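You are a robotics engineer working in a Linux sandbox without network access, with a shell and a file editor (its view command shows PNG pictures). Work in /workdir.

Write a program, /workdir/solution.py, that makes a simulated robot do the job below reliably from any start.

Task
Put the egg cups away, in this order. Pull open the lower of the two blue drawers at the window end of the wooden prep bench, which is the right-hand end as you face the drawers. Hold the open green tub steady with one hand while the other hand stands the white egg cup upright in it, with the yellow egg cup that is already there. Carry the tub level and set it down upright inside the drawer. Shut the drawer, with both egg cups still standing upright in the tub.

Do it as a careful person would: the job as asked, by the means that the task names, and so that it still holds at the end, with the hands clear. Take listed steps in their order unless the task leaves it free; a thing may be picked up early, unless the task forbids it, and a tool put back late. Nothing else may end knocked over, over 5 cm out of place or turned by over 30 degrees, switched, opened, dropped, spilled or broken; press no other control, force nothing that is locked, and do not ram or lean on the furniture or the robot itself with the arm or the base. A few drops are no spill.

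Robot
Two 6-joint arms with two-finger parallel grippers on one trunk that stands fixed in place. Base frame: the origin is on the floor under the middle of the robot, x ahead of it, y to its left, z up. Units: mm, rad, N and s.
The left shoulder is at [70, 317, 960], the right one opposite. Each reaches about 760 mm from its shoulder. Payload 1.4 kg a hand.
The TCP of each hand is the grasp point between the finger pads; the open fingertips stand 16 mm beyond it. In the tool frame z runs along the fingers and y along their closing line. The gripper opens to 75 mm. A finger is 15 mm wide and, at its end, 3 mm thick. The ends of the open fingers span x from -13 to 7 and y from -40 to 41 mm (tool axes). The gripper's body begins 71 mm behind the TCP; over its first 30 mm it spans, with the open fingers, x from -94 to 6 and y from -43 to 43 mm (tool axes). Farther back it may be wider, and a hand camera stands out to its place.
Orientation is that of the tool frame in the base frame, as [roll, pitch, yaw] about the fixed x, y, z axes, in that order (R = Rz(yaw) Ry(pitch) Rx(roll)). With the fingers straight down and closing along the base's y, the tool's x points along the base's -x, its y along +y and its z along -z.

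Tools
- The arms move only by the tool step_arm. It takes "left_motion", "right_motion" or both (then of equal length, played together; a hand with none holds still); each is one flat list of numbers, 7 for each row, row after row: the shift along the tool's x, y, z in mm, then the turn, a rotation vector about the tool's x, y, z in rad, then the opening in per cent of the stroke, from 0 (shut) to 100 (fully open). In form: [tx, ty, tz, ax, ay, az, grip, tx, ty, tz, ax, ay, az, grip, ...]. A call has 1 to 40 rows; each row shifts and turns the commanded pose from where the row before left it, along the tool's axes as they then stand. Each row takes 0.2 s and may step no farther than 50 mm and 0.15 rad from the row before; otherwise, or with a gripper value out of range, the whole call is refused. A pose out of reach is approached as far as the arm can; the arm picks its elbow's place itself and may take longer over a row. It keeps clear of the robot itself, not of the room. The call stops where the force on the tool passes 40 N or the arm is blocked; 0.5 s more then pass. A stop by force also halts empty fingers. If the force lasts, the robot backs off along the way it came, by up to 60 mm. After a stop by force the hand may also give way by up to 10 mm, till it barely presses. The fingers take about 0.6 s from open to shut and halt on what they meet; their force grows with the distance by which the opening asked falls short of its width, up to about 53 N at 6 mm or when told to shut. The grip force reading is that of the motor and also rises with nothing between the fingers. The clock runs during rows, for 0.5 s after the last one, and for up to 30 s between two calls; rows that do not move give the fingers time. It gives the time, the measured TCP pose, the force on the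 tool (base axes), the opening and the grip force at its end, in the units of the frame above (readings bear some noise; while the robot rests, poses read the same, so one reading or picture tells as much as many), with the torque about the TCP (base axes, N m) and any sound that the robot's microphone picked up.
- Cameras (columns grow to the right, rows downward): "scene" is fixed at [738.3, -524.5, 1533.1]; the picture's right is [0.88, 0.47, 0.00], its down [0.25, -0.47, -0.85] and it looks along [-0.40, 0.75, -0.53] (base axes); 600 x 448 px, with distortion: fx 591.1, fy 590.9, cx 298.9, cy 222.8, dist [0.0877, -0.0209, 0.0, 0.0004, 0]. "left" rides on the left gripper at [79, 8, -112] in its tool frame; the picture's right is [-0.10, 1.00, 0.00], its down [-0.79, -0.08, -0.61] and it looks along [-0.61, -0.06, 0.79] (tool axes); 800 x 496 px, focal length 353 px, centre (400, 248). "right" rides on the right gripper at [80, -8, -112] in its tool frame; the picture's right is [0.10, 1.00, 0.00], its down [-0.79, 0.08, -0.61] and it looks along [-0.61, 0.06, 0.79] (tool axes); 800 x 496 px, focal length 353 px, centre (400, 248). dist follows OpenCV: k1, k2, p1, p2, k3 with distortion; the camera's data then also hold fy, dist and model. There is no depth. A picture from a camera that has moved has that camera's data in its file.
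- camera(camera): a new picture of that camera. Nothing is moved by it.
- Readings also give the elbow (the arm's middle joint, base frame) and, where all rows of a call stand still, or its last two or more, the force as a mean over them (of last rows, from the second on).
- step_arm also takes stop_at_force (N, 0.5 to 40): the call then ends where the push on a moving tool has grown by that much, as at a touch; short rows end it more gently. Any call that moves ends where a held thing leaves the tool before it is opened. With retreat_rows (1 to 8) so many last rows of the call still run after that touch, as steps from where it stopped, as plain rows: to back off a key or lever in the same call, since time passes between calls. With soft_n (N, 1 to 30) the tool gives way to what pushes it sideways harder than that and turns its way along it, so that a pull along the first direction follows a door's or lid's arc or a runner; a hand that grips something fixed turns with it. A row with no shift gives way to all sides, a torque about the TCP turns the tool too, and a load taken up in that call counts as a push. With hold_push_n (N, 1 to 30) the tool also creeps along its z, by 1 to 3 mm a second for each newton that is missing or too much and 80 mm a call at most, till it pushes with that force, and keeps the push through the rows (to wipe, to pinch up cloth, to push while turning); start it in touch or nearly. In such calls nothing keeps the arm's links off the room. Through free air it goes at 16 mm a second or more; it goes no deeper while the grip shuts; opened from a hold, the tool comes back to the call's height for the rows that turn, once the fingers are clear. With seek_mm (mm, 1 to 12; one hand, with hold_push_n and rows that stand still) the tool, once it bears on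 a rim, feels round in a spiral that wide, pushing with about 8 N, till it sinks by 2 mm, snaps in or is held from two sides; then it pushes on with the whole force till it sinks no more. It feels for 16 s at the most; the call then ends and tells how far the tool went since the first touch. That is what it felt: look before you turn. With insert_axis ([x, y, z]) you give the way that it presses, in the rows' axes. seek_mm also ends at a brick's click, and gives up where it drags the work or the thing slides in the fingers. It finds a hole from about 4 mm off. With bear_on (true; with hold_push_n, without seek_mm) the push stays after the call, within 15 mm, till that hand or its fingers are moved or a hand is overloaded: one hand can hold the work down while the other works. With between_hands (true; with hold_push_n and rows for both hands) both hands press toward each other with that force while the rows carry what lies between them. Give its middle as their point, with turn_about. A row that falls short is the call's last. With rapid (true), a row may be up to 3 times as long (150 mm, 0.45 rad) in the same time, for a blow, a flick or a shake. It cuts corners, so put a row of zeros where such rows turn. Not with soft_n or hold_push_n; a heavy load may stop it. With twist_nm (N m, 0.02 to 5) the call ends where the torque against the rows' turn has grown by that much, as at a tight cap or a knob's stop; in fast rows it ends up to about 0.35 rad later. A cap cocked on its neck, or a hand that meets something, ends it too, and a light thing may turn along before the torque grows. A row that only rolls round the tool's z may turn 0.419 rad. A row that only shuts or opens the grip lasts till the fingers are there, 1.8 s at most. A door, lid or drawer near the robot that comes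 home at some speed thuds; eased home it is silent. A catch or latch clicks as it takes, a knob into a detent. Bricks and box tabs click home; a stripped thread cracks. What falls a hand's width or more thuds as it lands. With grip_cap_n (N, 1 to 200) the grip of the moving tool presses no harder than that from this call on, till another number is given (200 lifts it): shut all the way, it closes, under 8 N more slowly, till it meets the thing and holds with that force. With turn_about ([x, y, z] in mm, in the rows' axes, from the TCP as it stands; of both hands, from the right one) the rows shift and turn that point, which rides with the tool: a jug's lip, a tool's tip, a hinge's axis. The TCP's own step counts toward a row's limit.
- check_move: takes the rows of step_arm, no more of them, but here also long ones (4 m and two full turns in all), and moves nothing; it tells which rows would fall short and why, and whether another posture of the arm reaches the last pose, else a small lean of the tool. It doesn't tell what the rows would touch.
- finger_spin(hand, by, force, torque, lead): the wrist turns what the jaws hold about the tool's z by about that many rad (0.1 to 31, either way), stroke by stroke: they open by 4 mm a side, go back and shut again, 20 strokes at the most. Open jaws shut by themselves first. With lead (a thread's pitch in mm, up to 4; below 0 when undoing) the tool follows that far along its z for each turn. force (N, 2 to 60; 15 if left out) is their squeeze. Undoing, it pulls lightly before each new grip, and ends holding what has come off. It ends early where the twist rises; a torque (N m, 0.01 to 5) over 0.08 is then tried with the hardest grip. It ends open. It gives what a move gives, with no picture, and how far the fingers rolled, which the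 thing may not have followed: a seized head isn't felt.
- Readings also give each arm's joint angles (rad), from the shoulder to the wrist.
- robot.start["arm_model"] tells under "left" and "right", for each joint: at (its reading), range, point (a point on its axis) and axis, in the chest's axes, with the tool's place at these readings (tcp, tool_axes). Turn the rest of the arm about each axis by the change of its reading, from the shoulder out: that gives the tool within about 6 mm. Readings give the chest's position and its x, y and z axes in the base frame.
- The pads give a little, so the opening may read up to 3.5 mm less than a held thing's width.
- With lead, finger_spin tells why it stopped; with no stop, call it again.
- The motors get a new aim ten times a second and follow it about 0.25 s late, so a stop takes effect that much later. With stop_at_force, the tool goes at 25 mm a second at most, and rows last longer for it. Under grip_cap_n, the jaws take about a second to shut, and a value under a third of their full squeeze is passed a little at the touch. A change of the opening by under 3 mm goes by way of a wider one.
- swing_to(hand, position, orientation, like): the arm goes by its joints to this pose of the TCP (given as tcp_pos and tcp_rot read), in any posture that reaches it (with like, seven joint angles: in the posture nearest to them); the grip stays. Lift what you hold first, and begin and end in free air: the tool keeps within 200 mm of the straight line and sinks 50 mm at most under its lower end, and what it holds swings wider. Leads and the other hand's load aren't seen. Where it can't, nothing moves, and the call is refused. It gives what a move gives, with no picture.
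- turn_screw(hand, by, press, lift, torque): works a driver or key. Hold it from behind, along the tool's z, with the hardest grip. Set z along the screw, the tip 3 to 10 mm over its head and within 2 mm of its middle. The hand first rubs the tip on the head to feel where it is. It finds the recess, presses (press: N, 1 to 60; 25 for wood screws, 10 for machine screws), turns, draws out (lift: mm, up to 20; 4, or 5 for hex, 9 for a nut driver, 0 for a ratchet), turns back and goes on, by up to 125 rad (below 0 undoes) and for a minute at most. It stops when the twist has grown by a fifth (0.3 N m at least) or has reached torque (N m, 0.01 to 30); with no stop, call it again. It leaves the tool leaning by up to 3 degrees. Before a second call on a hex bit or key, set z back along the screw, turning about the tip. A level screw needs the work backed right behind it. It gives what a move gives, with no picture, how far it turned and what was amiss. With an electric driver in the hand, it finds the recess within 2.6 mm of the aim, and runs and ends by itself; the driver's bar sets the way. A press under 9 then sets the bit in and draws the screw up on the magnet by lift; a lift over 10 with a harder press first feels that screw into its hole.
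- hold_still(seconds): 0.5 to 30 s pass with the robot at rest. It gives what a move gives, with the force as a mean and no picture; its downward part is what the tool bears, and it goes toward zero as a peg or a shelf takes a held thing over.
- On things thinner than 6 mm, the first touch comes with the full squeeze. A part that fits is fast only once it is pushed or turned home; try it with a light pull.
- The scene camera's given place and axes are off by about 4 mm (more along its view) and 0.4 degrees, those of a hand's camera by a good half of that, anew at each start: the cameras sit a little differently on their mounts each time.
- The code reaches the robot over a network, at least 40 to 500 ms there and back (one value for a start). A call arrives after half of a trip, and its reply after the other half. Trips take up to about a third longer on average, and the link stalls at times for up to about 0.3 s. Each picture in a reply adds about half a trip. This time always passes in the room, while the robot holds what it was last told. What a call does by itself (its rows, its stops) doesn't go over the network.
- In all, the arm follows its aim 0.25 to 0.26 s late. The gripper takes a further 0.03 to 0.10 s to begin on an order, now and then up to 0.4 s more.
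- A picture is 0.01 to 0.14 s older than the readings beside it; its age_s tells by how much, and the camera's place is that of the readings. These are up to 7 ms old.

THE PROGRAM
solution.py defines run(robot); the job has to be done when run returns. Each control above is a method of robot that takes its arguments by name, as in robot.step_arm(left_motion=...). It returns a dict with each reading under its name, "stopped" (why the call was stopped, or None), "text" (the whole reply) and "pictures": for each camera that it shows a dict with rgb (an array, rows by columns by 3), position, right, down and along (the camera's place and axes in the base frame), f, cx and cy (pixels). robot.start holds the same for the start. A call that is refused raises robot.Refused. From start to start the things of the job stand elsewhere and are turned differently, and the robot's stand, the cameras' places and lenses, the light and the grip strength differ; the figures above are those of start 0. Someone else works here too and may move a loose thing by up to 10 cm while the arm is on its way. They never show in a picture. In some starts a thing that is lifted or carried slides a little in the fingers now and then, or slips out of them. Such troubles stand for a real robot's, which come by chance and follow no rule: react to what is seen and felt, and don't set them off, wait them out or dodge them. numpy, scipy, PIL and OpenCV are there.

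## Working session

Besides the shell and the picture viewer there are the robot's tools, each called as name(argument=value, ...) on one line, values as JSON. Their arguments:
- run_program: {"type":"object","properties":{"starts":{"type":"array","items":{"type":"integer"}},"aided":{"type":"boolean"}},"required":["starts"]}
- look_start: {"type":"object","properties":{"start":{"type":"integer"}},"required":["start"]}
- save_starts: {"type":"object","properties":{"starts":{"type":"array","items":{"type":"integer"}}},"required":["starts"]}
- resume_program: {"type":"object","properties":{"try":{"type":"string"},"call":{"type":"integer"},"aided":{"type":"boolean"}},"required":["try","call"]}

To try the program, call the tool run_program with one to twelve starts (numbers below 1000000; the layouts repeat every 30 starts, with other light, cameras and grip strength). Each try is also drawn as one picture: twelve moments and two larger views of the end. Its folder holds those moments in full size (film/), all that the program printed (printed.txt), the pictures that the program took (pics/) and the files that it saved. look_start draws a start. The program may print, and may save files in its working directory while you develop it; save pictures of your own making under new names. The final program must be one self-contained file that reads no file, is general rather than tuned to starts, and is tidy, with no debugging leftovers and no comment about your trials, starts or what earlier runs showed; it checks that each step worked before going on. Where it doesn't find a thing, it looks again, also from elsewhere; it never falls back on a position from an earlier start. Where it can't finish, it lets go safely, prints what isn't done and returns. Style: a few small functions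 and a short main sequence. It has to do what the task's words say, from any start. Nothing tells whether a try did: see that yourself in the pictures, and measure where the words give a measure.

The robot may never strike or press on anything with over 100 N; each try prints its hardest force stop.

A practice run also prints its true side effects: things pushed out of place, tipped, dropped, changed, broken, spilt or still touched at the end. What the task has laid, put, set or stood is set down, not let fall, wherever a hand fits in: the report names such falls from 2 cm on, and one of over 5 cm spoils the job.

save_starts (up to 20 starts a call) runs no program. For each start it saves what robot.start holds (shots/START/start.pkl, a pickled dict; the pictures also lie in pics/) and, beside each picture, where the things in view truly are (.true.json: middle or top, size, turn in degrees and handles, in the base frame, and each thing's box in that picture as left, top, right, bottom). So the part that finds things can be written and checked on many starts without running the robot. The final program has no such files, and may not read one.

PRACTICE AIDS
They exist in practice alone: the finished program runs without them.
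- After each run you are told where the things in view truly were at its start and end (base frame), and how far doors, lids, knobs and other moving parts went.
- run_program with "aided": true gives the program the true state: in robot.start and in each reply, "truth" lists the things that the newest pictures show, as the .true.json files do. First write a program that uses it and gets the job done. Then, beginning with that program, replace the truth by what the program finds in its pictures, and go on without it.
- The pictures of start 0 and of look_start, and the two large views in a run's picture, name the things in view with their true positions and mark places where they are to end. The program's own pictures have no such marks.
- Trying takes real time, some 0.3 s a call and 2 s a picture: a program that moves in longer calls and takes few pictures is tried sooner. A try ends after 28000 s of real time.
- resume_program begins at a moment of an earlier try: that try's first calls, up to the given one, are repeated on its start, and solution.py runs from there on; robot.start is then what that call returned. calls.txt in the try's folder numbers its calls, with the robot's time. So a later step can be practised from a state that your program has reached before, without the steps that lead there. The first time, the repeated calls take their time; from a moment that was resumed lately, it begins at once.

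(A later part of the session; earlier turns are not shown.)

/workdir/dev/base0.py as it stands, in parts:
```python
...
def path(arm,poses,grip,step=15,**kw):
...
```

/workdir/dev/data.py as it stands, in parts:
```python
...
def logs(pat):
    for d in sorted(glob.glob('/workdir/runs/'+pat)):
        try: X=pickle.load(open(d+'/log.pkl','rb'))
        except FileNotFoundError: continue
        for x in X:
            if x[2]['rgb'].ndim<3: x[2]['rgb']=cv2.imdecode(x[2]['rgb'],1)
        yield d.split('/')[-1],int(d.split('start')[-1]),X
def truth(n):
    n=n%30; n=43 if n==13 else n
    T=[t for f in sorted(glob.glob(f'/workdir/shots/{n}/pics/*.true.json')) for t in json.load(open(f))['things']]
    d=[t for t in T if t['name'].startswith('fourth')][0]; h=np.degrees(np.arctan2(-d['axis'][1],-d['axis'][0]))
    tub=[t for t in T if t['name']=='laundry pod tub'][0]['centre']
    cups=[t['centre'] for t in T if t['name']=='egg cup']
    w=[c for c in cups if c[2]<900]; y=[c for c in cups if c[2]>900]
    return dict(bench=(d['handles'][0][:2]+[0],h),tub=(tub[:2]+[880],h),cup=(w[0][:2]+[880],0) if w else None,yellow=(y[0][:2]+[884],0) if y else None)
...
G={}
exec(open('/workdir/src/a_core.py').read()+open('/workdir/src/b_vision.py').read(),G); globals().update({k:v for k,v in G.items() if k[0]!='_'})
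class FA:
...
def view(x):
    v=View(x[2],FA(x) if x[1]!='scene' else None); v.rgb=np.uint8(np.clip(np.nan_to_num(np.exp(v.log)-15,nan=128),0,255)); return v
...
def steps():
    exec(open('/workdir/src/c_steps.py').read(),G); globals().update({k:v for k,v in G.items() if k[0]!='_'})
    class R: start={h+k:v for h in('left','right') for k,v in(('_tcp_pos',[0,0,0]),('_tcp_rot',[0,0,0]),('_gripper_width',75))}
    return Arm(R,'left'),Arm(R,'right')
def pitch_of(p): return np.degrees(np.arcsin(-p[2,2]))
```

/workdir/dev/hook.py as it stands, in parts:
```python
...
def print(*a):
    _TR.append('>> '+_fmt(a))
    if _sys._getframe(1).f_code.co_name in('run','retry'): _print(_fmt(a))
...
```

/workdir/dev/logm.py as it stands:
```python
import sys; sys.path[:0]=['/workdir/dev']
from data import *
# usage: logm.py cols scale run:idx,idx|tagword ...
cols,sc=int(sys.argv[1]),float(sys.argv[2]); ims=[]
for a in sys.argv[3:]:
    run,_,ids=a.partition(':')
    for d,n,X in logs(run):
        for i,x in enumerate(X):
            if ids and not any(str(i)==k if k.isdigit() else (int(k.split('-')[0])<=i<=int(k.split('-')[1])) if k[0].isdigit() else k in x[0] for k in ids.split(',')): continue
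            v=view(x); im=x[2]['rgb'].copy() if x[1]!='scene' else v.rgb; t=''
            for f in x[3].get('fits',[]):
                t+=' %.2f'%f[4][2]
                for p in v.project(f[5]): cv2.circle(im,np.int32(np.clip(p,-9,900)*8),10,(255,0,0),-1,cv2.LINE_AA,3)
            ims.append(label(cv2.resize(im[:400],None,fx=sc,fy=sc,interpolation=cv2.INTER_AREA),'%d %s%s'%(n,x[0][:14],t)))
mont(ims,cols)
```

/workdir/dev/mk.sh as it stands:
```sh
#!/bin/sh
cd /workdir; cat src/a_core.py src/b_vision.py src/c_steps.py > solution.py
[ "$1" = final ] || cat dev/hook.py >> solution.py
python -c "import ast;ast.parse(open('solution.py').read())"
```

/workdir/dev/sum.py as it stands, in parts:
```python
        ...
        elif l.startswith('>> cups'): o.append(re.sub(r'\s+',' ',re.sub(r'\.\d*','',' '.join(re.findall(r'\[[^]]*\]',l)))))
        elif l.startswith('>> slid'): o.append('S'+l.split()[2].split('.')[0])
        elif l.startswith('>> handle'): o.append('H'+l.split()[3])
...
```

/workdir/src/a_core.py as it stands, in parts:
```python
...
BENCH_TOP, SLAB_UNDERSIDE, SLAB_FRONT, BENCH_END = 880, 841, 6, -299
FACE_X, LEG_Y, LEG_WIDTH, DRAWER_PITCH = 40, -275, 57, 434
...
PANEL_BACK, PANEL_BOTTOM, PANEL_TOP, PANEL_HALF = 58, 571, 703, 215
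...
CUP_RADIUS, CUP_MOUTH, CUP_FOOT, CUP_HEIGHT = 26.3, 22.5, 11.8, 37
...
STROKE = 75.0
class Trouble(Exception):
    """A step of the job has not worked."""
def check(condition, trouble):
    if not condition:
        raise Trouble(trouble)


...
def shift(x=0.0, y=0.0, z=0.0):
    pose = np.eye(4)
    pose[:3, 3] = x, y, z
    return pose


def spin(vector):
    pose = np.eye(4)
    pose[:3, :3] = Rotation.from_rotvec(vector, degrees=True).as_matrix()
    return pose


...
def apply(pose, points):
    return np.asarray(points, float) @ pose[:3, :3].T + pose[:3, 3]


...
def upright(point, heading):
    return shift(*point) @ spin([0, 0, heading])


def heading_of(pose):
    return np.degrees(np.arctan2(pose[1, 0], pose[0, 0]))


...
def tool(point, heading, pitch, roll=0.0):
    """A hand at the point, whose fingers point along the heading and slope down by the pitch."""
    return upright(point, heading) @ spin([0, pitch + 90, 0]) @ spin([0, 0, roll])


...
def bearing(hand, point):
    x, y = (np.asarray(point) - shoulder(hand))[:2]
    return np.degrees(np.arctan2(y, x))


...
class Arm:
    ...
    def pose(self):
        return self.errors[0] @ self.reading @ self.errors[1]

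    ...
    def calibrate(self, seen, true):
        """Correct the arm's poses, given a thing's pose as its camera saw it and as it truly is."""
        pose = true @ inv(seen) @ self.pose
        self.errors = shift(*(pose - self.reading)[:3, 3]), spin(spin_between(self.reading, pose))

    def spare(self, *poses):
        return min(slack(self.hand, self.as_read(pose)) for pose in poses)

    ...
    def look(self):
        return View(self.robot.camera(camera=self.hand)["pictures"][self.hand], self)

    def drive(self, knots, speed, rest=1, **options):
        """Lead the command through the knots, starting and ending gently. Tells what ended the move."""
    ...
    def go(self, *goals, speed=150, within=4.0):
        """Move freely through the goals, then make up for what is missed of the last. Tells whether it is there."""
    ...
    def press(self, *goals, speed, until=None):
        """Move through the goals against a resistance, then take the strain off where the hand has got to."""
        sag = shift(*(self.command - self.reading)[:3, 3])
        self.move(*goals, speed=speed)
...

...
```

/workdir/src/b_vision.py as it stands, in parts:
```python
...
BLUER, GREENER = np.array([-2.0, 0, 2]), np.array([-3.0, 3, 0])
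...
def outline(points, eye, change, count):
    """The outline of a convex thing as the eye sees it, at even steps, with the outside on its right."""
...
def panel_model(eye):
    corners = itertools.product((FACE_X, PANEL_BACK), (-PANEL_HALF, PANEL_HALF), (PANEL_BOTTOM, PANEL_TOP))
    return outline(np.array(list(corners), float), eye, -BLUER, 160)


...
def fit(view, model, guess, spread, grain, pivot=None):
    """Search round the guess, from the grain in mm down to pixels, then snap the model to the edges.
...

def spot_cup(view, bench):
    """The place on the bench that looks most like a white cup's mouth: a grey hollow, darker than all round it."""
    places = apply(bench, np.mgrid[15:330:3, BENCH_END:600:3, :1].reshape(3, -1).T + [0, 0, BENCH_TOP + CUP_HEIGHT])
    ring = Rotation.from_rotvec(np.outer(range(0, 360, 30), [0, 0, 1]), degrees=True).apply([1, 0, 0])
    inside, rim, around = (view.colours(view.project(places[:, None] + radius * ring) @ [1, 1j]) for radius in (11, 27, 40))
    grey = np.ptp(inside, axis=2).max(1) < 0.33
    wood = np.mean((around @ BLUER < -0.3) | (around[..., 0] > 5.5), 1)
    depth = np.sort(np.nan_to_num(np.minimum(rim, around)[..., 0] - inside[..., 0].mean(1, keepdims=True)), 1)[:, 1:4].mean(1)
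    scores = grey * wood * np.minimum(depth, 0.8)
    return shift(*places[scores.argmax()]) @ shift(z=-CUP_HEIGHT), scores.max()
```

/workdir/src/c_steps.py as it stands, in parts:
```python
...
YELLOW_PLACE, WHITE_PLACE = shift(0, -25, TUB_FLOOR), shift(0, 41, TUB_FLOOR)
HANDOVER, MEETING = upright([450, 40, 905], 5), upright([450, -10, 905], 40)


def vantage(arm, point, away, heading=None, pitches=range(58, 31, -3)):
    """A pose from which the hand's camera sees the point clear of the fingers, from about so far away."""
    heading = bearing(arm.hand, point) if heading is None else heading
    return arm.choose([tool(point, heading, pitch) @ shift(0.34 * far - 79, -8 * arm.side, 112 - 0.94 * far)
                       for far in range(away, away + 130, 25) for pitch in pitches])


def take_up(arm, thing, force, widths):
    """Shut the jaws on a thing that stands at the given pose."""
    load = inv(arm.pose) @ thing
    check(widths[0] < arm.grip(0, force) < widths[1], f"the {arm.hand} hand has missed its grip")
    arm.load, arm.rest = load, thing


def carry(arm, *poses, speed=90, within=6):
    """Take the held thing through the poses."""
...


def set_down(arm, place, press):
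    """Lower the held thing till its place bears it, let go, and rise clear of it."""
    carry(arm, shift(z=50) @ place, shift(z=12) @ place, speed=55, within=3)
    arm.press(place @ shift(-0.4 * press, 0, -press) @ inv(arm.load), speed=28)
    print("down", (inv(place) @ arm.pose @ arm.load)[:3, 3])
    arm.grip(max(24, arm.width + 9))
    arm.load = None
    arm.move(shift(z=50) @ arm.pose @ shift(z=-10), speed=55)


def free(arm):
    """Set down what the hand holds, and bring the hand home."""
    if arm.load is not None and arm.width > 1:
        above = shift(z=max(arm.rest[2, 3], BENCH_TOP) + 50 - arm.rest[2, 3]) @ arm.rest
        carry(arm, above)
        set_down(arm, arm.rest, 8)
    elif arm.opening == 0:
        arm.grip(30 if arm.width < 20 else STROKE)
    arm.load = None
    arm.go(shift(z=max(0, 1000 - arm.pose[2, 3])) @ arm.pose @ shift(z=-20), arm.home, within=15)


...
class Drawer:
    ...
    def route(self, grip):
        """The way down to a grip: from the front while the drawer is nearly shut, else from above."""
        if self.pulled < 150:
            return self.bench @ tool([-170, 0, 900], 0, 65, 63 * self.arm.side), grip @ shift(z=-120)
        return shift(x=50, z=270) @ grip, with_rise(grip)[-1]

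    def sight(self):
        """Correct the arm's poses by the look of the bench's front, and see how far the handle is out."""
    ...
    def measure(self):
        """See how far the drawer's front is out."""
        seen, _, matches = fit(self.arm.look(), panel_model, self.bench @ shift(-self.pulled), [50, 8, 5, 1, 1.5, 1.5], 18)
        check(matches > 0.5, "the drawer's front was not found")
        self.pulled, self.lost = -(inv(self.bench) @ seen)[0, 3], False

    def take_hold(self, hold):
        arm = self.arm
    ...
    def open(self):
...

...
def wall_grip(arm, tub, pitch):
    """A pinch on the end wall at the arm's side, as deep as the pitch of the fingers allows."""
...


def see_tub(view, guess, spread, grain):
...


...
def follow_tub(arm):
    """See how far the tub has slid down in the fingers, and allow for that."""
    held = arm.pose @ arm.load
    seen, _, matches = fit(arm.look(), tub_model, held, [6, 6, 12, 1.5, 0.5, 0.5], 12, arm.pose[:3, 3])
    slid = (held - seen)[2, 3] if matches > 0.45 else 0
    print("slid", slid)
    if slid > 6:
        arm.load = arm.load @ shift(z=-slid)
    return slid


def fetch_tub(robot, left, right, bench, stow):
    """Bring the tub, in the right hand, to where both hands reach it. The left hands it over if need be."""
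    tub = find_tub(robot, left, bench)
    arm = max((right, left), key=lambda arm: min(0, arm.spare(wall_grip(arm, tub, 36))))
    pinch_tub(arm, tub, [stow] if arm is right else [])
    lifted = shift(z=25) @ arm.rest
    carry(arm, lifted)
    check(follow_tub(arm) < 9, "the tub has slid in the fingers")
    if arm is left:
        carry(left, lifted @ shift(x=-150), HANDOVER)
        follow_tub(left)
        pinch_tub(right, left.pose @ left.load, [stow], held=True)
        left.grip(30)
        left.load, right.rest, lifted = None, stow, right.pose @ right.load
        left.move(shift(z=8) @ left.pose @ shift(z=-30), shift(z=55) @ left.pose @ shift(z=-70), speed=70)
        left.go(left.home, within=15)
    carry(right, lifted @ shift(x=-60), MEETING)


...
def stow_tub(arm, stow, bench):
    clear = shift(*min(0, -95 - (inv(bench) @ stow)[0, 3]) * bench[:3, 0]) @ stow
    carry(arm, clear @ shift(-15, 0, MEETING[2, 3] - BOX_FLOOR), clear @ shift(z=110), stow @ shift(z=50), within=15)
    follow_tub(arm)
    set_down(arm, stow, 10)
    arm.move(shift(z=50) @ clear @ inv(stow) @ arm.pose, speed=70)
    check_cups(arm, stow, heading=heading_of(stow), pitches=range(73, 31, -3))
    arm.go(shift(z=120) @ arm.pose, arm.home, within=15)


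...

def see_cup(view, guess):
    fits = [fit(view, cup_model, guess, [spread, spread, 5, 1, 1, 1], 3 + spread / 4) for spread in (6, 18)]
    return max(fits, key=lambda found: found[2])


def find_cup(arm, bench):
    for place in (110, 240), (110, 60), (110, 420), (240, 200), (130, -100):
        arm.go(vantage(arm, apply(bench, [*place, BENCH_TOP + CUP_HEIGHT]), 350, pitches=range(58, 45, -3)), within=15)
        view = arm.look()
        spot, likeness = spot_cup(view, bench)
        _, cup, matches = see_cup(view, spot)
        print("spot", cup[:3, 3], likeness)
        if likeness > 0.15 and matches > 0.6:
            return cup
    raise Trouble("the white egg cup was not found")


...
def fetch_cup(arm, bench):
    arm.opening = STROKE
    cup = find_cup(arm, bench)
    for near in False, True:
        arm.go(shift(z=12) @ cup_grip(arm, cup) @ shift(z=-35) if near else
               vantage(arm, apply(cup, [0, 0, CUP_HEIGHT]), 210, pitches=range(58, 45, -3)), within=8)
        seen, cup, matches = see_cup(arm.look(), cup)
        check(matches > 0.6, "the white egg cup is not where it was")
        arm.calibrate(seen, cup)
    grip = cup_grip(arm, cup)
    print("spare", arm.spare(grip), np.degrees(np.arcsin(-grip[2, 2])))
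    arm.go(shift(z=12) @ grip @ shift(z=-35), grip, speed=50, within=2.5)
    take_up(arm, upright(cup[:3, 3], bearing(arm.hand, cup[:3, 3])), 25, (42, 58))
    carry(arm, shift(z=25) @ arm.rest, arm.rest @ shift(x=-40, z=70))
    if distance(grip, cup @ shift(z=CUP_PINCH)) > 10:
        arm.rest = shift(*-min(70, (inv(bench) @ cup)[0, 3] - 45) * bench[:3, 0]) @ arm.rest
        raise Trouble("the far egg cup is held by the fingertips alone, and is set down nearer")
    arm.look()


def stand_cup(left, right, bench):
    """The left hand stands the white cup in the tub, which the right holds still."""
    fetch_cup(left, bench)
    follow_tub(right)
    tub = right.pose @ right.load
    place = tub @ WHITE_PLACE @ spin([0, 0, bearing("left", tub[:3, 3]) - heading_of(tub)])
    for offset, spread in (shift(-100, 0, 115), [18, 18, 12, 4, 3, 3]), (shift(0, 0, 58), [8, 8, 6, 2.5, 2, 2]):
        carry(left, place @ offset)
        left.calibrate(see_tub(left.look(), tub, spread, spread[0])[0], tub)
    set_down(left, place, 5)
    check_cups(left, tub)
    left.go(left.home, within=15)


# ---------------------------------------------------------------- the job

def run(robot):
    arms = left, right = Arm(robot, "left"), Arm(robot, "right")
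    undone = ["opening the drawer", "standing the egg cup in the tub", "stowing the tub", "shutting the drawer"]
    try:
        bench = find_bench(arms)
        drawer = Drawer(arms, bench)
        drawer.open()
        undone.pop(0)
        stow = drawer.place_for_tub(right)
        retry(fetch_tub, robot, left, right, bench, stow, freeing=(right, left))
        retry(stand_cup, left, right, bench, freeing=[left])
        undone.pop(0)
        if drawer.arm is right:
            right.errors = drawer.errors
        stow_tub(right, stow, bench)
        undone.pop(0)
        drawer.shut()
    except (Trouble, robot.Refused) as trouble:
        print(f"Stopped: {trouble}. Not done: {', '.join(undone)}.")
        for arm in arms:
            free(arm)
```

View /workdir/dev/m.png

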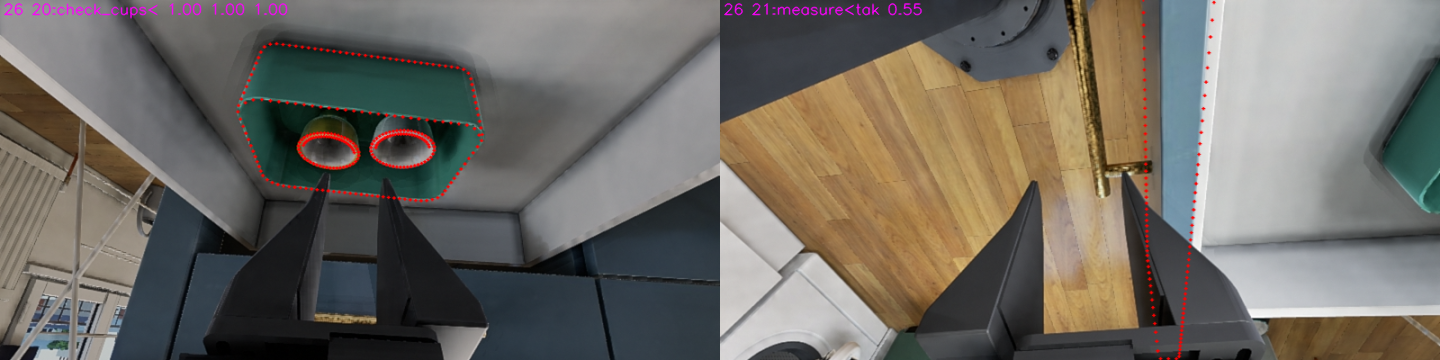

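```bash
cd /workdir && python - <<'E'
def sub(f,pairs):
    s=open(f).read()
    for a,b in pairs:
        assert a in s,a
        s=s.replace(a,b)
    open(f,'w').write(s)
sub('src/b_vision.py',[
('''    corners = itertools.product((FACE_X, PANEL_BACK), (-PANEL_HALF, PANEL_HALF), (PANEL_BOTTOM, PANEL_TOP))
    return outline(np.array(list(corners), float), eye, -BLUER, 160)
''','''    corners = itertools.product((FACE_X, PANEL_BACK), (-PANEL_HALF, PANEL_HALF), [PANEL_TOP])
    return outline(np.array(list(corners), float), eye, -BLUER, 160)
'''),
('''def spot_cup(view, bench):
    """The place on the bench that looks most like a white cup's mouth: a grey hollow, darker than all round it."""
''','''def cup_spots(view, bench):
    """The places on the bench that look most like a white cup's mouth: a grey hollow, darker than all round it."""
'''),
('''    return shift(*places[scores.argmax()]) @ shift(z=-CUP_HEIGHT), scores.max()
''','''    while scores.max() > 0.13:
        place = places[scores.argmax()]
        print("spot", place, scores.max())
        scores[norm(places - place, axis=1) < 2 * CUP_RADIUS] = 0
        yield shift(*place) @ shift(z=-CUP_HEIGHT)
''')])
sub('src/c_steps.py',[
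('''HANDOVER, MEETING = upright([450, 40, 905], 5), upright([450, -10, 905], 40)
''','''HANDOVER, MEETING = upright([450, 40, 905], 5), upright([450, 0, 815], 40)
'''),
('range(away, away + 130, 25)','range(away, away + 260, 25)'),
('''def set_down(arm, place, press):
    """Lower the held thing till its place bears it, let go, and rise clear of it."""
    carry(arm, shift(z=50) @ place, shift(z=12) @ place, speed=55, within=3)
    arm.press(place @ shift(-0.4 * press, 0, -press) @ inv(arm.load), speed=28)
    print("down", (inv(place) @ arm.pose @ arm.load)[:3, 3])
''','''def set_down(arm, place, margin):
    """Lower the held thing, from the margin on in steps, till the hand no longer follows. Let go and rise clear."""
    step = place[:3, :3] @ [-2, 0, -6]
    carry(arm, shift(z=50) @ place, shift(*-step * margin / 6) @ place, speed=55, within=margin / 4)
    sag = shift(*(arm.command - arm.reading)[:3, 3])
    for _ in range(int(0.3 * margin)):
        arm.drive([shift(*step) @ arm.command], 30)
        if (sag @ arm.reading - arm.command)[2, 3] > 7:
            break
    arm.drive([sag @ arm.reading], 30)
    print("down", (inv(place) @ arm.pose @ arm.load)[:3, 3])
'''),
('set_down(arm, arm.rest, 8)','set_down(arm, arm.rest, 24)'),
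('set_down(arm, stow, 10)','set_down(arm, stow, 30)'),
('''        if self.pulled < 150:
            self.sight()
        elif self.lost:
            self.measure()
        grip =''','''        if self.pulled < 150:
            self.sight()
        else:
            self.measure()
        grip ='''),
('''        check(matches > 0.5, "the drawer's front was not found")
        self.pulled, self.lost = -(inv(self.bench) @ seen)[0, 3], False
''','''        check(matches > 0.5, "the drawer's front was not found")
        print("front", self.pulled, -(inv(self.bench) @ seen)[0, 3])
        self.pulled, self.lost = -(inv(self.bench) @ seen)[0, 3], False
'''),
('''    carry(right, lifted @ shift(x=-60), MEETING)
''','''    meeting = clear_of(bench, MEETING, 120)
    carry(right, lifted @ shift(x=-60), shift(z=HANDOVER[2, 3] - MEETING[2, 3]) @ meeting, meeting)
'''),
('''def take_up(arm''','''def clear_of(bench, pose, gap):
    """The pose, drawn back if need be to the gap's distance from the bench's front."""
    return shift(*min(0, -gap - (inv(bench) @ pose)[0, 3]) * bench[:3, 0]) @ pose


def take_up(arm'''),
('''    clear = shift(*min(0, -95 - (inv(bench) @ stow)[0, 3]) * bench[:3, 0]) @ stow
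''','''    clear = clear_of(bench, stow, 95)
'''),
('''def see_cup(view, guess):
    fits = [fit(view, cup_model, guess, [spread, spread, 5, 1, 1, 1], 3 + spread / 4) for spread in (6, 18)]
    return max(fits, key=lambda found: found[2])


''',''),
('''        spot, likeness = spot_cup(view, bench)
        _, cup, matches = see_cup(view, spot)
        print("spot", cup[:3, 3], likeness)
        if likeness > 0.15 and matches > 0.6:
            return cup
''','''        for spot in itertools.islice(cup_spots(view, bench), 4):
            _, cup, matches = fit(view, cup_model, spot, [12, 12, 5, 1, 1, 1], 6)
            if matches > 0.6:
                return cup
'''),
('''        seen, cup, matches = see_cup(arm.look(), cup)
''','''        spread = 6 if near else 14
        seen, cup, matches = fit(arm.look(), cup_model, cup, [spread, spread, 5, 1, 1, 1], 3 + spread / 4)
'''),
('''    print("spare", arm.spare(grip)''','''    check(arm.spare(grip) > -5, "the white egg cup is out of reach")
    print("spare", arm.spare(grip)'''),
('''    carry(arm, shift(z=25) @ arm.rest, arm.rest @ shift(x=-40, z=70))
''',''),
('''        raise Trouble("the far egg cup is held by the fingertips alone, and is set down nearer")
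    arm.look()
''','''        raise Trouble("the far egg cup is held by the fingertips alone, and is set down nearer")
'''),
('''    fetch_cup(left, bench)
    follow_tub(right)
    tub = right.pose @ right.load
    place = tub @ WHITE_PLACE @ spin([0, 0, bearing("left", tub[:3, 3]) - heading_of(tub)])
    for offset, spread in (shift(-100, 0, 115), [18, 18, 12, 4, 3, 3]), (shift(0, 0, 58), [8, 8, 6, 2.5, 2, 2]):
        carry(left, place @ offset)
        left.calibrate(see_tub(left.look(), tub, spread, spread[0])[0], tub)
    set_down(left, place, 5)
''','''    follow_tub(right)
    tub, left.opening = right.pose @ right.load, STROKE
    left.go(vantage(left, apply(tub, [0, 30, 40]), 230), within=10)
    left.calibrate(see_tub(left.look(), tub, [22, 22, 14, 4, 3, 3], 18)[0], tub)
    errors = left.errors
    fetch_cup(left, bench)
    lifted, left.errors = shift(z=25) @ left.reading, errors
    place = tub @ WHITE_PLACE @ spin([0, 0, bearing("left", tub[:3, 3]) - heading_of(tub)])
    carry(left, errors[0] @ lifted @ errors[1] @ left.load, shift(z=95) @ place, shift(z=70) @ place, within=12)
    left.calibrate(see_tub(left.look(), tub, [12, 12, 10, 3, 2.5, 2.5], 12)[0], tub)
    set_down(left, place, 12)
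'''),
('''            right.errors = drawer.errors
''','''            right.errors = drawer.errors[0], right.errors[1]
'''),
('''        above = shift(z=max(arm.rest[2, 3], BENCH_TOP) + 50 - arm.rest[2, 3]) @ arm.rest
        carry(arm, above)
''','''        held = arm.pose @ arm.load
        carry(arm, *[shift(z=BENCH_TOP + 45 - pose[2, 3]) @ pose for pose in (held, arm.rest)])
'''),
])
s=open('dev/sum.py').read()
s=s.replace("""        elif l.startswith('>> slid')""","""        elif l.startswith('>> front'): o.append('F%+.0f'%(float(l.split()[3])-float(l.split()[2])))
        elif l.startswith('>> down'): o.append('D%+.0f'%float(l.rstrip(']').split()[-1]))
        elif l.startswith('>> slid')""")
open('dev/sum.py','w').write(s)
E
sh dev/mk.sh; cat > dev/z24.py <<'E'
import sys; sys.path[:0]=['/workdir/dev']
from data import *
for d,n,X in logs('014_start26'):
    x=X[21]; v=view(x); g=x[3]['fits'][0][1]
    r=fit(v,panel_model,g,[50,8,5,1,1.5,1.5],18); print(r[2],(inv(g)@r[0])[:3,3])
    r=fit(v,panel_model,g,[30,30,5,1,1.5,1.5],12); print(r[2],(inv(g)@r[0])[:3,3])
import data; L,R=steps(); globals().update(data.G)
for n in (1,2,7,0,5,11,14):
    B=upright(*truth(n)['bench']); m=clear_of(B,MEETING,120); pl=m@WHITE_PLACE@spin([0,0,bearing('left',m[:3,3])-40])
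    print(n,m[:3,3],[round(R.spare(wall_grip(R,m,p))) for p in(36,44,50)],[round(L.spare(pl@tool([0,0,32+z],0,p))) for p in(36,44,50) for z in(0,95)],round(L.spare(vantage(L,apply(m,[0,30,40]),230))),pitch_of(vantage(L,apply(m,[0,30,40]),230)))
E
python dev/z24.py
```

```text
0.6607142857142857 [ 15.4 -38.7   5.5]
0.6785714285714286 [ 15.  -28.    4.8]
1 [372.   0. 815.] [132, 136, 141] [61, 100, 64, 115, 70, 127] 123 58.00000000000002
2 [422.   0. 815.] [173, 185, 160] [104, 134, 107, 146, 112, 157] 144 58.00000000000001
7 [450.   0. 815.] [188, 160, 136] [129, 155, 131, 166, 136, 147] 151 58.00000000000004
0 [450.   0. 815.] [188, 160, 136] [129, 155, 131, 166, 136, 147] 151 58.00000000000004
5 [450.   0. 815.] [188, 160, 136] [129, 155, 131, 166, 136, 147] 151 58.00000000000004
11 [450.   0. 815.] [188, 160, 136] [129, 155, 131, 166, 136, 147] 151 58.00000000000004
14 [450.   0. 815.] [188, 160, 136] [129, 155, 131, 166, 136, 147] 151 58.00000000000004
```

```bash
cd /workdir && cat > dev/ed.py <<'E'
def sub(f,pairs):
    s=open('/workdir/'+f).read()
    for a,b in pairs:
        assert a in s,a
        s=s.replace(a,b)
    open('/workdir/'+f,'w').write(s)
E
python - <<'E'
import sys; sys.path[:0]=['/workdir/dev']
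from ed import sub
sub('src/c_steps.py',[
('''    lifted, left.errors = shift(z=25) @ left.reading, errors
''','''    left.errors = errors
'''),
('errors[0] @ lifted @ errors[1] @ left.load','shift(z=28) @ left.pose @ left.load'),
('[50, 8, 5, 1, 1.5, 1.5], 18','[30, 30, 5, 1, 1.5, 1.5], 12'),
])
E
sh dev/mk.sh
```

```text
(no output)
```

run_program(starts=[47,57,48,52,36,65,49,53], aided=true)

```text
start 47: the program ran to its end; ended at 110 s after 45 calls; force stops 0; side effects: none; picture: runs/015_start47/film.png
truly, at the start (base frame, mm): fourth lower bench drawer from the left middle [712.0, -51.0, 619.0], slid to 0.0 (shut 0.0, open 405.0); egg cup middle [531.0, 168.0, 898.0], turned 76.0 degrees; laundry pod tub middle [570.0, -30.0, 907.0], turned 90.0 degrees; pod tub top [570.0, -30.0, 884.0], turned 90.0 degrees; egg cup middle [585.0, -55.0, 902.0], turned 90.0 degrees; third upper bench drawer from the left middle [713.0, 383.0, 754.0], slid to 0.0 (shut 0.0, open 405.0); egg middle [805.0, 217.0, 913.0], turned -84.0 degrees; third lower bench drawer from the left middle [712.0, 383.0, 619.0], slid to -0.0 (shut 0.0, open 405.0); fourth upper bench drawer from the left middle [713.0, -51.0, 754.0], slid to 0.0 (shut 0.0, open 405.0); egg middle [805.0, 147.0, 913.0], turned -82.0 degrees
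truly, at the end (base frame, mm): fourth lower bench drawer from the left middle [477.0, -51.0, 619.0], slid to 234.8 (shut 0.0, open 405.0); egg cup middle [531.0, 168.0, 898.0], turned 76.0 degrees; laundry pod tub middle [570.0, -30.0, 907.0], turned 90.0 degrees; pod tub top [570.0, -30.0, 884.0], turned 90.0 degrees; fourth lower bench drawer from the left top [533.0, -51.0, 598.0], turned -90.0 degrees; egg cup middle [585.0, -55.0, 902.0], turned 90.0 degrees
truly, parts that move: fourth lower bench drawer from the left slides from 0 (shut) to 405 (open) mm: 0 at the start, 0 to 234.8 on the way, 234.8 at the end; third upper bench drawer from the left slides from 0 (shut) to 405 (open) mm: 0 at the start, 0 to 0 on the way, 0 at the end; third lower bench drawer from the left slides from 0 (shut) to 405 (open) mm: -0 at the start, -0 to -0 on the way, -0 at the end; fourth upper bench drawer from the left slides from 0 (shut) to 405 (open) mm: 0 at the start, 0 to 0 on the way, 0 at the end
Trying again: the drawer's front was not found
Trying again: the drawer's front was not found
Trying again: the drawer's front was not found
Trying again: the drawer's front was not found
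Stopped: the drawer's front was not found. Not done: opening the drawer, standing the egg cup in the tub, stowing the tub, shutting the drawer.

start 57: the program ran to its end; ended at 291 s after 130 calls; force stops 1, the hardest at 40 N; side effects: none; picture: runs/015_start57/film.png
truly, at the start (base frame, mm): fourth lower bench drawer from the left middle [712.0, -101.0, 619.0], slid to 0.0 (shut 0.0, open 405.0); egg cup middle [545.0, 137.0, 898.0], turned 119.0 degrees; laundry pod tub middle [570.0, -80.0, 907.0], turned 90.0 degrees; egg cup middle [585.0, -105.0, 902.0], turned 90.0 degrees; third upper bench drawer from the left middle [713.0, 333.0, 754.0], slid to 0.0 (shut 0.0, open 405.0); fourth upper bench drawer from the left middle [713.0, -101.0, 754.0], slid to 0.0 (shut 0.0, open 405.0); third lower bench drawer from the left middle [712.0, 333.0, 619.0], slid to -0.0 (shut 0.0, open 405.0); egg middle [805.0, 167.0, 913.0], turned -84.0 degrees; orange half middle [842.0, 308.0, 911.0], turned 90.0 degrees
truly, at the end (base frame, mm): fourth lower bench drawer from the left middle [489.0, -101.0, 619.0], slid to 223.2 (shut 0.0, open 405.0); egg cup middle [515.0, -83.0, 620.0], turned 56.0 degrees; laundry pod tub middle [512.0, -123.0, 625.0], turned 90.0 degrees; pod tub top [512.0, -123.0, 602.0], turned 90.0 degrees; fourth lower bench drawer from the left top [545.0, -101.0, 598.0], turned -90.0 degrees
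truly, parts that move: fourth lower bench drawer from the left slides from 0 (shut) to 405 (open) mm: 0 at the start, 0 to 292.8 on the way, 223.2 at the end; third upper bench drawer from the left slides from 0 (shut) to 405 (open) mm: 0 at the start, 0 to 0 on the way, 0 at the end; fourth upper bench drawer from the left slides from 0 (shut) to 405 (open) mm: 0 at the start, 0 to 0 on the way, 0 at the end; third lower bench drawer from the left slides from 0 (shut) to 405 (open) mm: -0 at the start, -0 to -0 on the way, -0 at the end
Trying again: the drawer's front was not found
Trying again: the hand missed the drawer
Trying again: the drawer's front was not found
Trying again: the drawer's front was not found
Trying again: the drawer's front was not found
Stopped: the drawer's front was not found. Not done: shutting the drawer.

start 48: the program ran to its end; ended at 199 s after 83 calls; force stops 0; side effects: none; picture: runs/015_start48/film.png
truly, at the start (base frame, mm): fourth lower bench drawer from the left middle [812.0, -101.0, 619.0], slid to 0.0 (shut 0.0, open 405.0); egg cup middle [710.0, 184.0, 898.0], turned -4.0 degrees; laundry pod tub middle [670.0, -80.0, 907.0], turned 90.0 degrees; egg cup middle [685.0, -105.0, 902.0], turned 90.0 degrees; third upper bench drawer from the left middle [813.0, 333.0, 754.0], slid to 0.0 (shut 0.0, open 405.0)
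truly, at the end (base frame, mm): fourth lower bench drawer from the left middle [811.0, -101.0, 619.0], slid to 1.1 (shut 0.0, open 405.0); egg cup middle [868.0, -87.0, 620.0], turned -74.0 degrees; laundry pod tub middle [859.0, -118.0, 625.0], turned 87.0 degrees
truly, parts that move: fourth lower bench drawer from the left slides from 0 (shut) to 405 (open) mm: 0 at the start, 0 to 333.1 on the way, 1.1 at the end; third upper bench drawer from the left slides from 0 (shut) to 405 (open) mm: 0 at the start, 0 to 0 on the way, 0 at the end; fourth upper bench drawer from the left slides from 0 (shut) to 405 (open) mm: 0 at the start, 0 to 0 on the way, 0 at the end

start 52: the program ran to its end; ended at 115 s after 44 calls; force stops 0; side effects: none; picture: runs/015_start52/film.png
truly, at the start (base frame, mm): fourth lower bench drawer from the left middle [712.0, -51.0, 619.0], slid to 0.0 (shut 0.0, open 405.0); egg cup middle [678.0, 206.0, 898.0], turned -90.0 degrees; laundry pod tub middle [570.0, -30.0, 907.0], turned 90.0 degrees; pod tub top [570.0, -30.0, 884.0], turned 90.0 degrees; egg cup middle [585.0, -55.0, 902.0], turned 90.0 degrees; third upper bench drawer from the left middle [713.0, 383.0, 754.0], slid to 0.0 (shut 0.0, open 405.0); egg middle [805.0, 217.0, 913.0], turned -84.0 degrees; third lower bench drawer from the left middle [712.0, 383.0, 619.0], slid to -0.0 (shut 0.0, open 405.0); fourth upper bench drawer from the left middle [713.0, -51.0, 754.0], slid to 0.0 (shut 0.0, open 405.0); egg middle [805.0, 147.0, 913.0], turned -82.0 degrees
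truly, at the end (base frame, mm): fourth lower bench drawer from the left middle [471.0, -51.0, 619.0], slid to 240.8 (shut 0.0, open 405.0); egg cup middle [678.0, 206.0, 898.0], turned -90.0 degrees; laundry pod tub middle [570.0, -30.0, 907.0], turned 90.0 degrees; pod tub top [570.0, -30.0, 884.0], turned 90.0 degrees; fourth lower bench drawer from the left top [527.0, -51.0, 598.0], turned -90.0 degrees; egg cup middle [585.0, -55.0, 902.0], turned 90.0 degrees
truly, parts that move: fourth lower bench drawer from the left slides from 0 (shut) to 405 (open) mm: 0 at the start, 0 to 241.1 on the way, 240.8 at the end; third upper bench drawer from the left slides from 0 (shut) to 405 (open) mm: 0 at the start, 0 to 0 on the way, 0 at the end; third lower bench drawer from the left slides from 0 (shut) to 405 (open) mm: -0 at the start, -0 to -0 on the way, -0 at the end; fourth upper bench drawer from the left slides from 0 (shut) to 405 (open) mm: 0 at the start, 0 to 0 on the way, 0 at the end
Trying again: the drawer's front was not found
Trying again: the drawer's front was not found
Trying again: the drawer's front was not found
Trying again: the drawer's front was not found
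Stopped: the drawer's front was not found. Not done: opening the drawer, standing the egg cup in the tub, stowing the tub, shutting the drawer.

start 36: the program ran to its end; ended at 110 s after 44 calls; force stops 0; side effects: none; picture: runs/015_start36/film.png
truly, at the start (base frame, mm): fourth lower bench drawer from the left middle [762.0, -101.0, 619.0], slid to 0.0 (shut 0.0, open 405.0); egg cup middle [681.0, 197.0, 898.0], turned 164.0 degrees; laundry pod tub middle [620.0, -80.0, 907.0], turned 90.0 degrees; pod tub top [620.0, -80.0, 884.0], turned 90.0 degrees; egg cup middle [635.0, -105.0, 902.0], turned 90.0 degrees; third upper bench drawer from the left middle [763.0, 333.0, 754.0], slid to 0.0 (shut 0.0, open 405.0); fourth upper bench drawer from the left middle [763.0, -101.0, 754.0], slid to 0.0 (shut 0.0, open 405.0)
truly, at the end (base frame, mm): fourth lower bench drawer from the left middle [474.0, -101.0, 619.0], slid to 287.9 (shut 0.0, open 405.0); egg cup middle [681.0, 197.0, 898.0], turned 164.0 degrees; laundry pod tub middle [620.0, -80.0, 907.0], turned 90.0 degrees; pod tub top [620.0, -80.0, 884.0], turned 90.0 degrees; fourth lower bench drawer from the left top [530.0, -101.0, 598.0], turned -90.0 degrees; egg cup middle [635.0, -105.0, 902.0], turned 90.0 degrees
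truly, parts that move: fourth lower bench drawer from the left slides from 0 (shut) to 405 (open) mm: 0 at the start, 0 to 287.9 on the way, 287.9 at the end; third upper bench drawer from the left slides from 0 (shut) to 405 (open) mm: 0 at the start, 0 to 0 on the way, 0 at the end; fourth upper bench drawer from the left slides from 0 (shut) to 405 (open) mm: 0 at the start, 0 to 0 on the way, 0 at the end
Trying again: the drawer's front was not found
Trying again: the drawer's front was not found
Trying again: the drawer's front was not found
Trying again: the drawer's front was not found
Stopped: the drawer's front was not found. Not done: opening the drawer, standing the egg cup in the tub, stowing the tub, shutting the drawer.

start 65: the program ran to its end; ended at 313 s after 133 calls; force stops 0; side effects: none; picture: runs/015_start65/film.png
truly, at the start (base frame, mm): fourth lower bench drawer from the left middle [610.0, 467.0, 619.0], slid to 0.0 (shut 0.0, open 405.0); egg cup middle [447.0, 564.0, 898.0], turned 121.0 degrees; laundry pod tub middle [495.0, 382.0, 907.0], turned 135.0 degrees; third upper bench drawer from the left middle [304.0, 775.0, 754.0], slid to 0.0 (shut 0.0, open 405.0); egg middle [486.0, 723.0, 913.0], turned -39.0 degrees; third lower bench drawer from the left middle [303.0, 774.0, 619.0], slid to -0.0 (shut 0.0, open 405.0); orange half middle [413.0, 849.0, 911.0], turned 135.0 degrees; egg middle [536.0, 673.0, 913.0], turned -37.0 degrees; egg cup middle [523.0, 375.0, 902.0], turned 135.0 degrees; orange half middle [344.0, 917.0, 911.0], turned 135.0 degrees; egg middle [525.0, 761.0, 913.0], turned -30.0 degrees; egg tray middle [552.0, 735.0, 888.0], turned 135.0 degrees; small board middle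 [403.0, 912.0, 887.0], turned 135.0 degrees; juice glass middle [247.0, 984.0, 928.0], turned 135.0 degrees
truly, at the end (base frame, mm): fourth lower bench drawer from the left middle [410.0, 267.0, 619.0], slid to 283.7 (shut 0.0, open 405.0); egg cup middle [463.0, 307.0, 620.0], turned 56.0 degrees; laundry pod tub middle [479.0, 286.0, 625.0], turned 132.0 degrees; fourth lower bench drawer from the left top [449.0, 306.0, 598.0], turned -45.0 degrees; water measure middle [604.0, 612.0, 918.0], turned 135.0 degrees; egg middle [536.0, 673.0, 913.0], turned -37.0 degrees; fourth upper bench drawer from the left middle [611.0, 468.0, 754.0], slid to 0.0 (shut 0.0, open 405.0); egg middle [486.0, 723.0, 913.0], turned -39.0 degrees
truly, parts that move: fourth lower bench drawer from the left slides from 0 (shut) to 405 (open) mm: 0 at the start, 0 to 363.3 on the way, 283.7 at the end; third upper bench drawer from the left slides from 0 (shut) to 405 (open) mm: 0 at the start, 0 to 0 on the way, 0 at the end; third lower bench drawer from the left slides from 0 (shut) to 405 (open) mm: -0 at the start, -0 to -0 on the way, -0 at the end; fourth upper bench drawer from the left slides from 0 (shut) to 405 (open) mm: 0 at the start, 0 to 0 on the way, 0 at the end
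Trying again: the drawer's front was not found
Trying again: the drawer's front was not found
Trying again: the drawer's front was not found
Trying again: the drawer's front was not found
Stopped: the drawer's front was not found. Not done: shutting the drawer.

start 49: the program ran to its end; ended at 109 s after 43 calls; force stops 0; side effects: none; picture: runs/015_start49/film.png
truly, at the start (base frame, mm): fourth lower bench drawer from the left middle [762.0, -51.0, 619.0], slid to 0.0 (shut 0.0, open 405.0); egg cup middle [742.0, 108.0, 898.0], turned 15.0 degrees; laundry pod tub middle [620.0, -30.0, 907.0], turned 90.0 degrees; pod tub top [620.0, -30.0, 884.0], turned 90.0 degrees; egg cup middle [635.0, -55.0, 902.0], turned 90.0 degrees; third upper bench drawer from the left middle [763.0, 383.0, 754.0], slid to 0.0 (shut 0.0, open 405.0)
truly, at the end (base frame, mm): fourth lower bench drawer from the left middle [468.0, -51.0, 619.0], slid to 294.2 (shut 0.0, open 405.0); egg cup middle [742.0, 108.0, 898.0], turned 15.0 degrees; laundry pod tub middle [620.0, -30.0, 907.0], turned 90.0 degrees; pod tub top [620.0, -30.0, 884.0], turned 90.0 degrees; fourth lower bench drawer from the left top [524.0, -51.0, 598.0], turned -90.0 degrees
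truly, parts that move: fourth lower bench drawer from the left slides from 0 (shut) to 405 (open) mm: 0 at the start, 0 to 294.3 on the way, 294.2 at the end; third upper bench drawer from the left slides from 0 (shut) to 405 (open) mm: 0 at the start, 0 to 0 on the way, 0 at the end; fourth upper bench drawer from the left slides from 0 (shut) to 405 (open) mm: 0 at the start, 0 to 0 on the way, 0 at the end
Trying again: the drawer's front was not found
Trying again: the drawer's front was not found
Trying again: the drawer's front was not found
Trying again: the drawer's front was not found
Stopped: the drawer's front was not found. Not done: opening the drawer, standing the egg cup in the tub, stowing the tub, shutting the drawer.

start 53: the program ran to its end; ended at 263 s after 126 calls; force stops 0; side effects: none; picture: runs/015_start53/film.png
truly, at the start (base frame, mm): fourth lower bench drawer from the left middle [762.0, -101.0, 619.0], slid to 0.0 (shut 0.0, open 405.0); egg cup middle [607.0, 181.0, 898.0], turned 85.0 degrees; laundry pod tub middle [620.0, -80.0, 907.0], turned 90.0 degrees; pod tub top [620.0, -80.0, 884.0], turned 90.0 degrees; egg cup middle [635.0, -105.0, 902.0], turned 90.0 degrees; third upper bench drawer from the left middle [763.0, 333.0, 754.0], slid to 0.0 (shut 0.0, open 405.0); fourth upper bench drawer from the left middle [763.0, -101.0, 754.0], slid to 0.0 (shut 0.0, open 405.0)
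truly, at the end (base frame, mm): fourth lower bench drawer from the left middle [426.0, -101.0, 619.0], slid to 336.5 (shut 0.0, open 405.0); egg cup middle [485.0, -80.0, 620.0], turned 24.0 degrees; laundry pod tub middle [479.0, -117.0, 625.0], turned 86.0 degrees; pod tub top [479.0, -117.0, 602.0], turned 86.0 degrees; fourth lower bench drawer from the left top [481.0, -101.0, 598.0], turned -90.0 degrees
truly, parts that move: fourth lower bench drawer from the left slides from 0 (shut) to 405 (open) mm: 0 at the start, 0 to 336.6 on the way, 336.5 at the end; third upper bench drawer from the left slides from 0 (shut) to 405 (open) mm: 0 at the start, 0 to 0 on the way, 0 at the end; fourth upper bench drawer from the left slides from 0 (shut) to 405 (open) mm: 0 at the start, 0 to 0 on the way, 0 at the end
Trying again: the drawer's front was not found
Trying again: the white egg cup is not where it was
Trying again: the drawer's front was not found
Trying again: the drawer's front was not found
Trying again: the drawer's front was not found
Trying again: the drawer's front was not found
Stopped: the drawer's front was not found. Not done: shutting the drawer.
```

```bash
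cd /workdir && python dev/sum.py '015*' | sed -e 's/<<Trying again: the drawer.s front was not found>>/!/g' -e 's/<<Stopped[^>]*>>/!!/' | cut -c1-330; python dev/logm.py 4 0.46 '015_start47:4' '015_start52:4' '015_start36:4' '015_start49:4' '015_start57:4,5,21,22' '015_start53:4,5' '015_start65:22'  '015_start48:measure'
```

```text
015_start36 b84 b83 b86 b73 P290 p40 ! p41 ! p40 ! p41 ! p40 !! | tilt 0 0 | #21 short:retry:(1 is at the shoulder); #26 short:retry:(1 is at the shoulder); #31 short:retry:(1 is at the shoulder); #36 short:retry:(1 is at the shoulder); #41 short:retry:(1 is at the shoulder); #43 short:go:(1 is at the shoulder)
015_start47 b88 b93 b89 b77 P238 p40 ! p42 ! p42 ! p39 ! p41 !! | tilt 0 0 | #22 short:retry:(1 is at the shoulder); #27 short:retry:(1 is at the shoulder); #32 short:retry:(1 is at the shoulder); #37 short:retry:(1 is at the shoulder); #42 short:retry:(1 is at the shoulder); #44 short:go:(1 is at the shoulder)
015_start48 b92 b94 b84 b73 P337 t++ t++ t++ p44 t66 S-0 t58 S-1 t86 s78 c84 c82 c78 p41 t74 D-1 t88 cy94 cy97 [ 15 -25 4] [ 6 32 4] t61 S-0 D+3 t99 cy++ cy99 [ 14 -26 4] [ 5 30 4] p52 F+7 P10 b90 b95 H0.19 | tilt 2 2 | #77 click
015_start49 b92 b88 b90 b84 P301 p40 ! p41 ! p39 ! p40 ! p42 !! | tilt 0 0 | #20 short:retry:(1 is at the shoulder); #25 short:retry:(1 is at the shoulder); #30 short:retry:(1 is at the shoulder); #35 short:retry:(1 is at the shoulder); #40 short:retry:(1 is at the shoulder); #42 short:go:(1 is at the shoulder)
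015_start52 b85 b83 b88 b73 P245 p40 ! p40 ! p40 ! p39 ! p41 !! | tilt 0 0 | #21 short:retry:(1 is at the shoulder); #26 short:retry:(1 is at the shoulder); #31 short:retry:(1 is at the shoulder); #36 short:retry:(1 is at the shoulder); #41 short:retry:(1 is at the shoulder); #43 short:go:(1 is at the shoulder)
015_start53 b90 b87 b91 b75 P271 p43 ! p53 F+1 P348 t77 t++ t++ p50 t94 S-2 t87 S-2 t88 s36 c80 c77 c00 <<Trying again: the white egg cup is not where it was>> t86 S-1 t89 s59 c83 c81 c81 p49 t83 D+0 t88 cy91 cy96 [ 15 -25 4] [ 3 38 4] t81 S0 D+3 t97 cy++ cy97 [ 13 -26 5 ] [ 2 36 4] p42 ! p44 ! p42 ! p40 ! p36 !! | tilt 3 4 | #2
015_start57 b89 b84 b87 b80 P233 p48 ! p52 F+1 P291 t97 t93 t96 p50 t96 S-2 t89 S-2 t87 s39 c78 c77 c80 p50 t80 D+1 t91 cy94 cy90 [ 16 -25 4] [ 3 41 4] t96 S-3 D-3 t98 cy99 cy++ [ 14 -25 4] [ 2 40 4] p63 F-4 P217 p54 F+18 <<Trying again: the hand missed the drawer>> p36 ! p32 ! p14 ! p29 !! | tilt 2 2 | #20 short:retry:(1 is at 
015_start65 b81 b98 b87 b92 P294 p60 F+3 P364 t++ t97 t89 p50 t92 S-0 t92 S-1 t91 t88 p48 t52 S-4 t90 s58 c88 c82 c81 p50 t82 D+1 t89 cy80 cy91 [ 15 -24 4] [ 1 26 4] t98 S-3 D+6 t99 cy97 cy96 [ 13 -25 4] [ 0 25 4] p56 F-0 P285 p36 ! p36 ! p36 ! p38 ! p36 !! | tilt 2 2 | #110 short:retry:(1 is at the shoulder); #115 short:retry:(
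```

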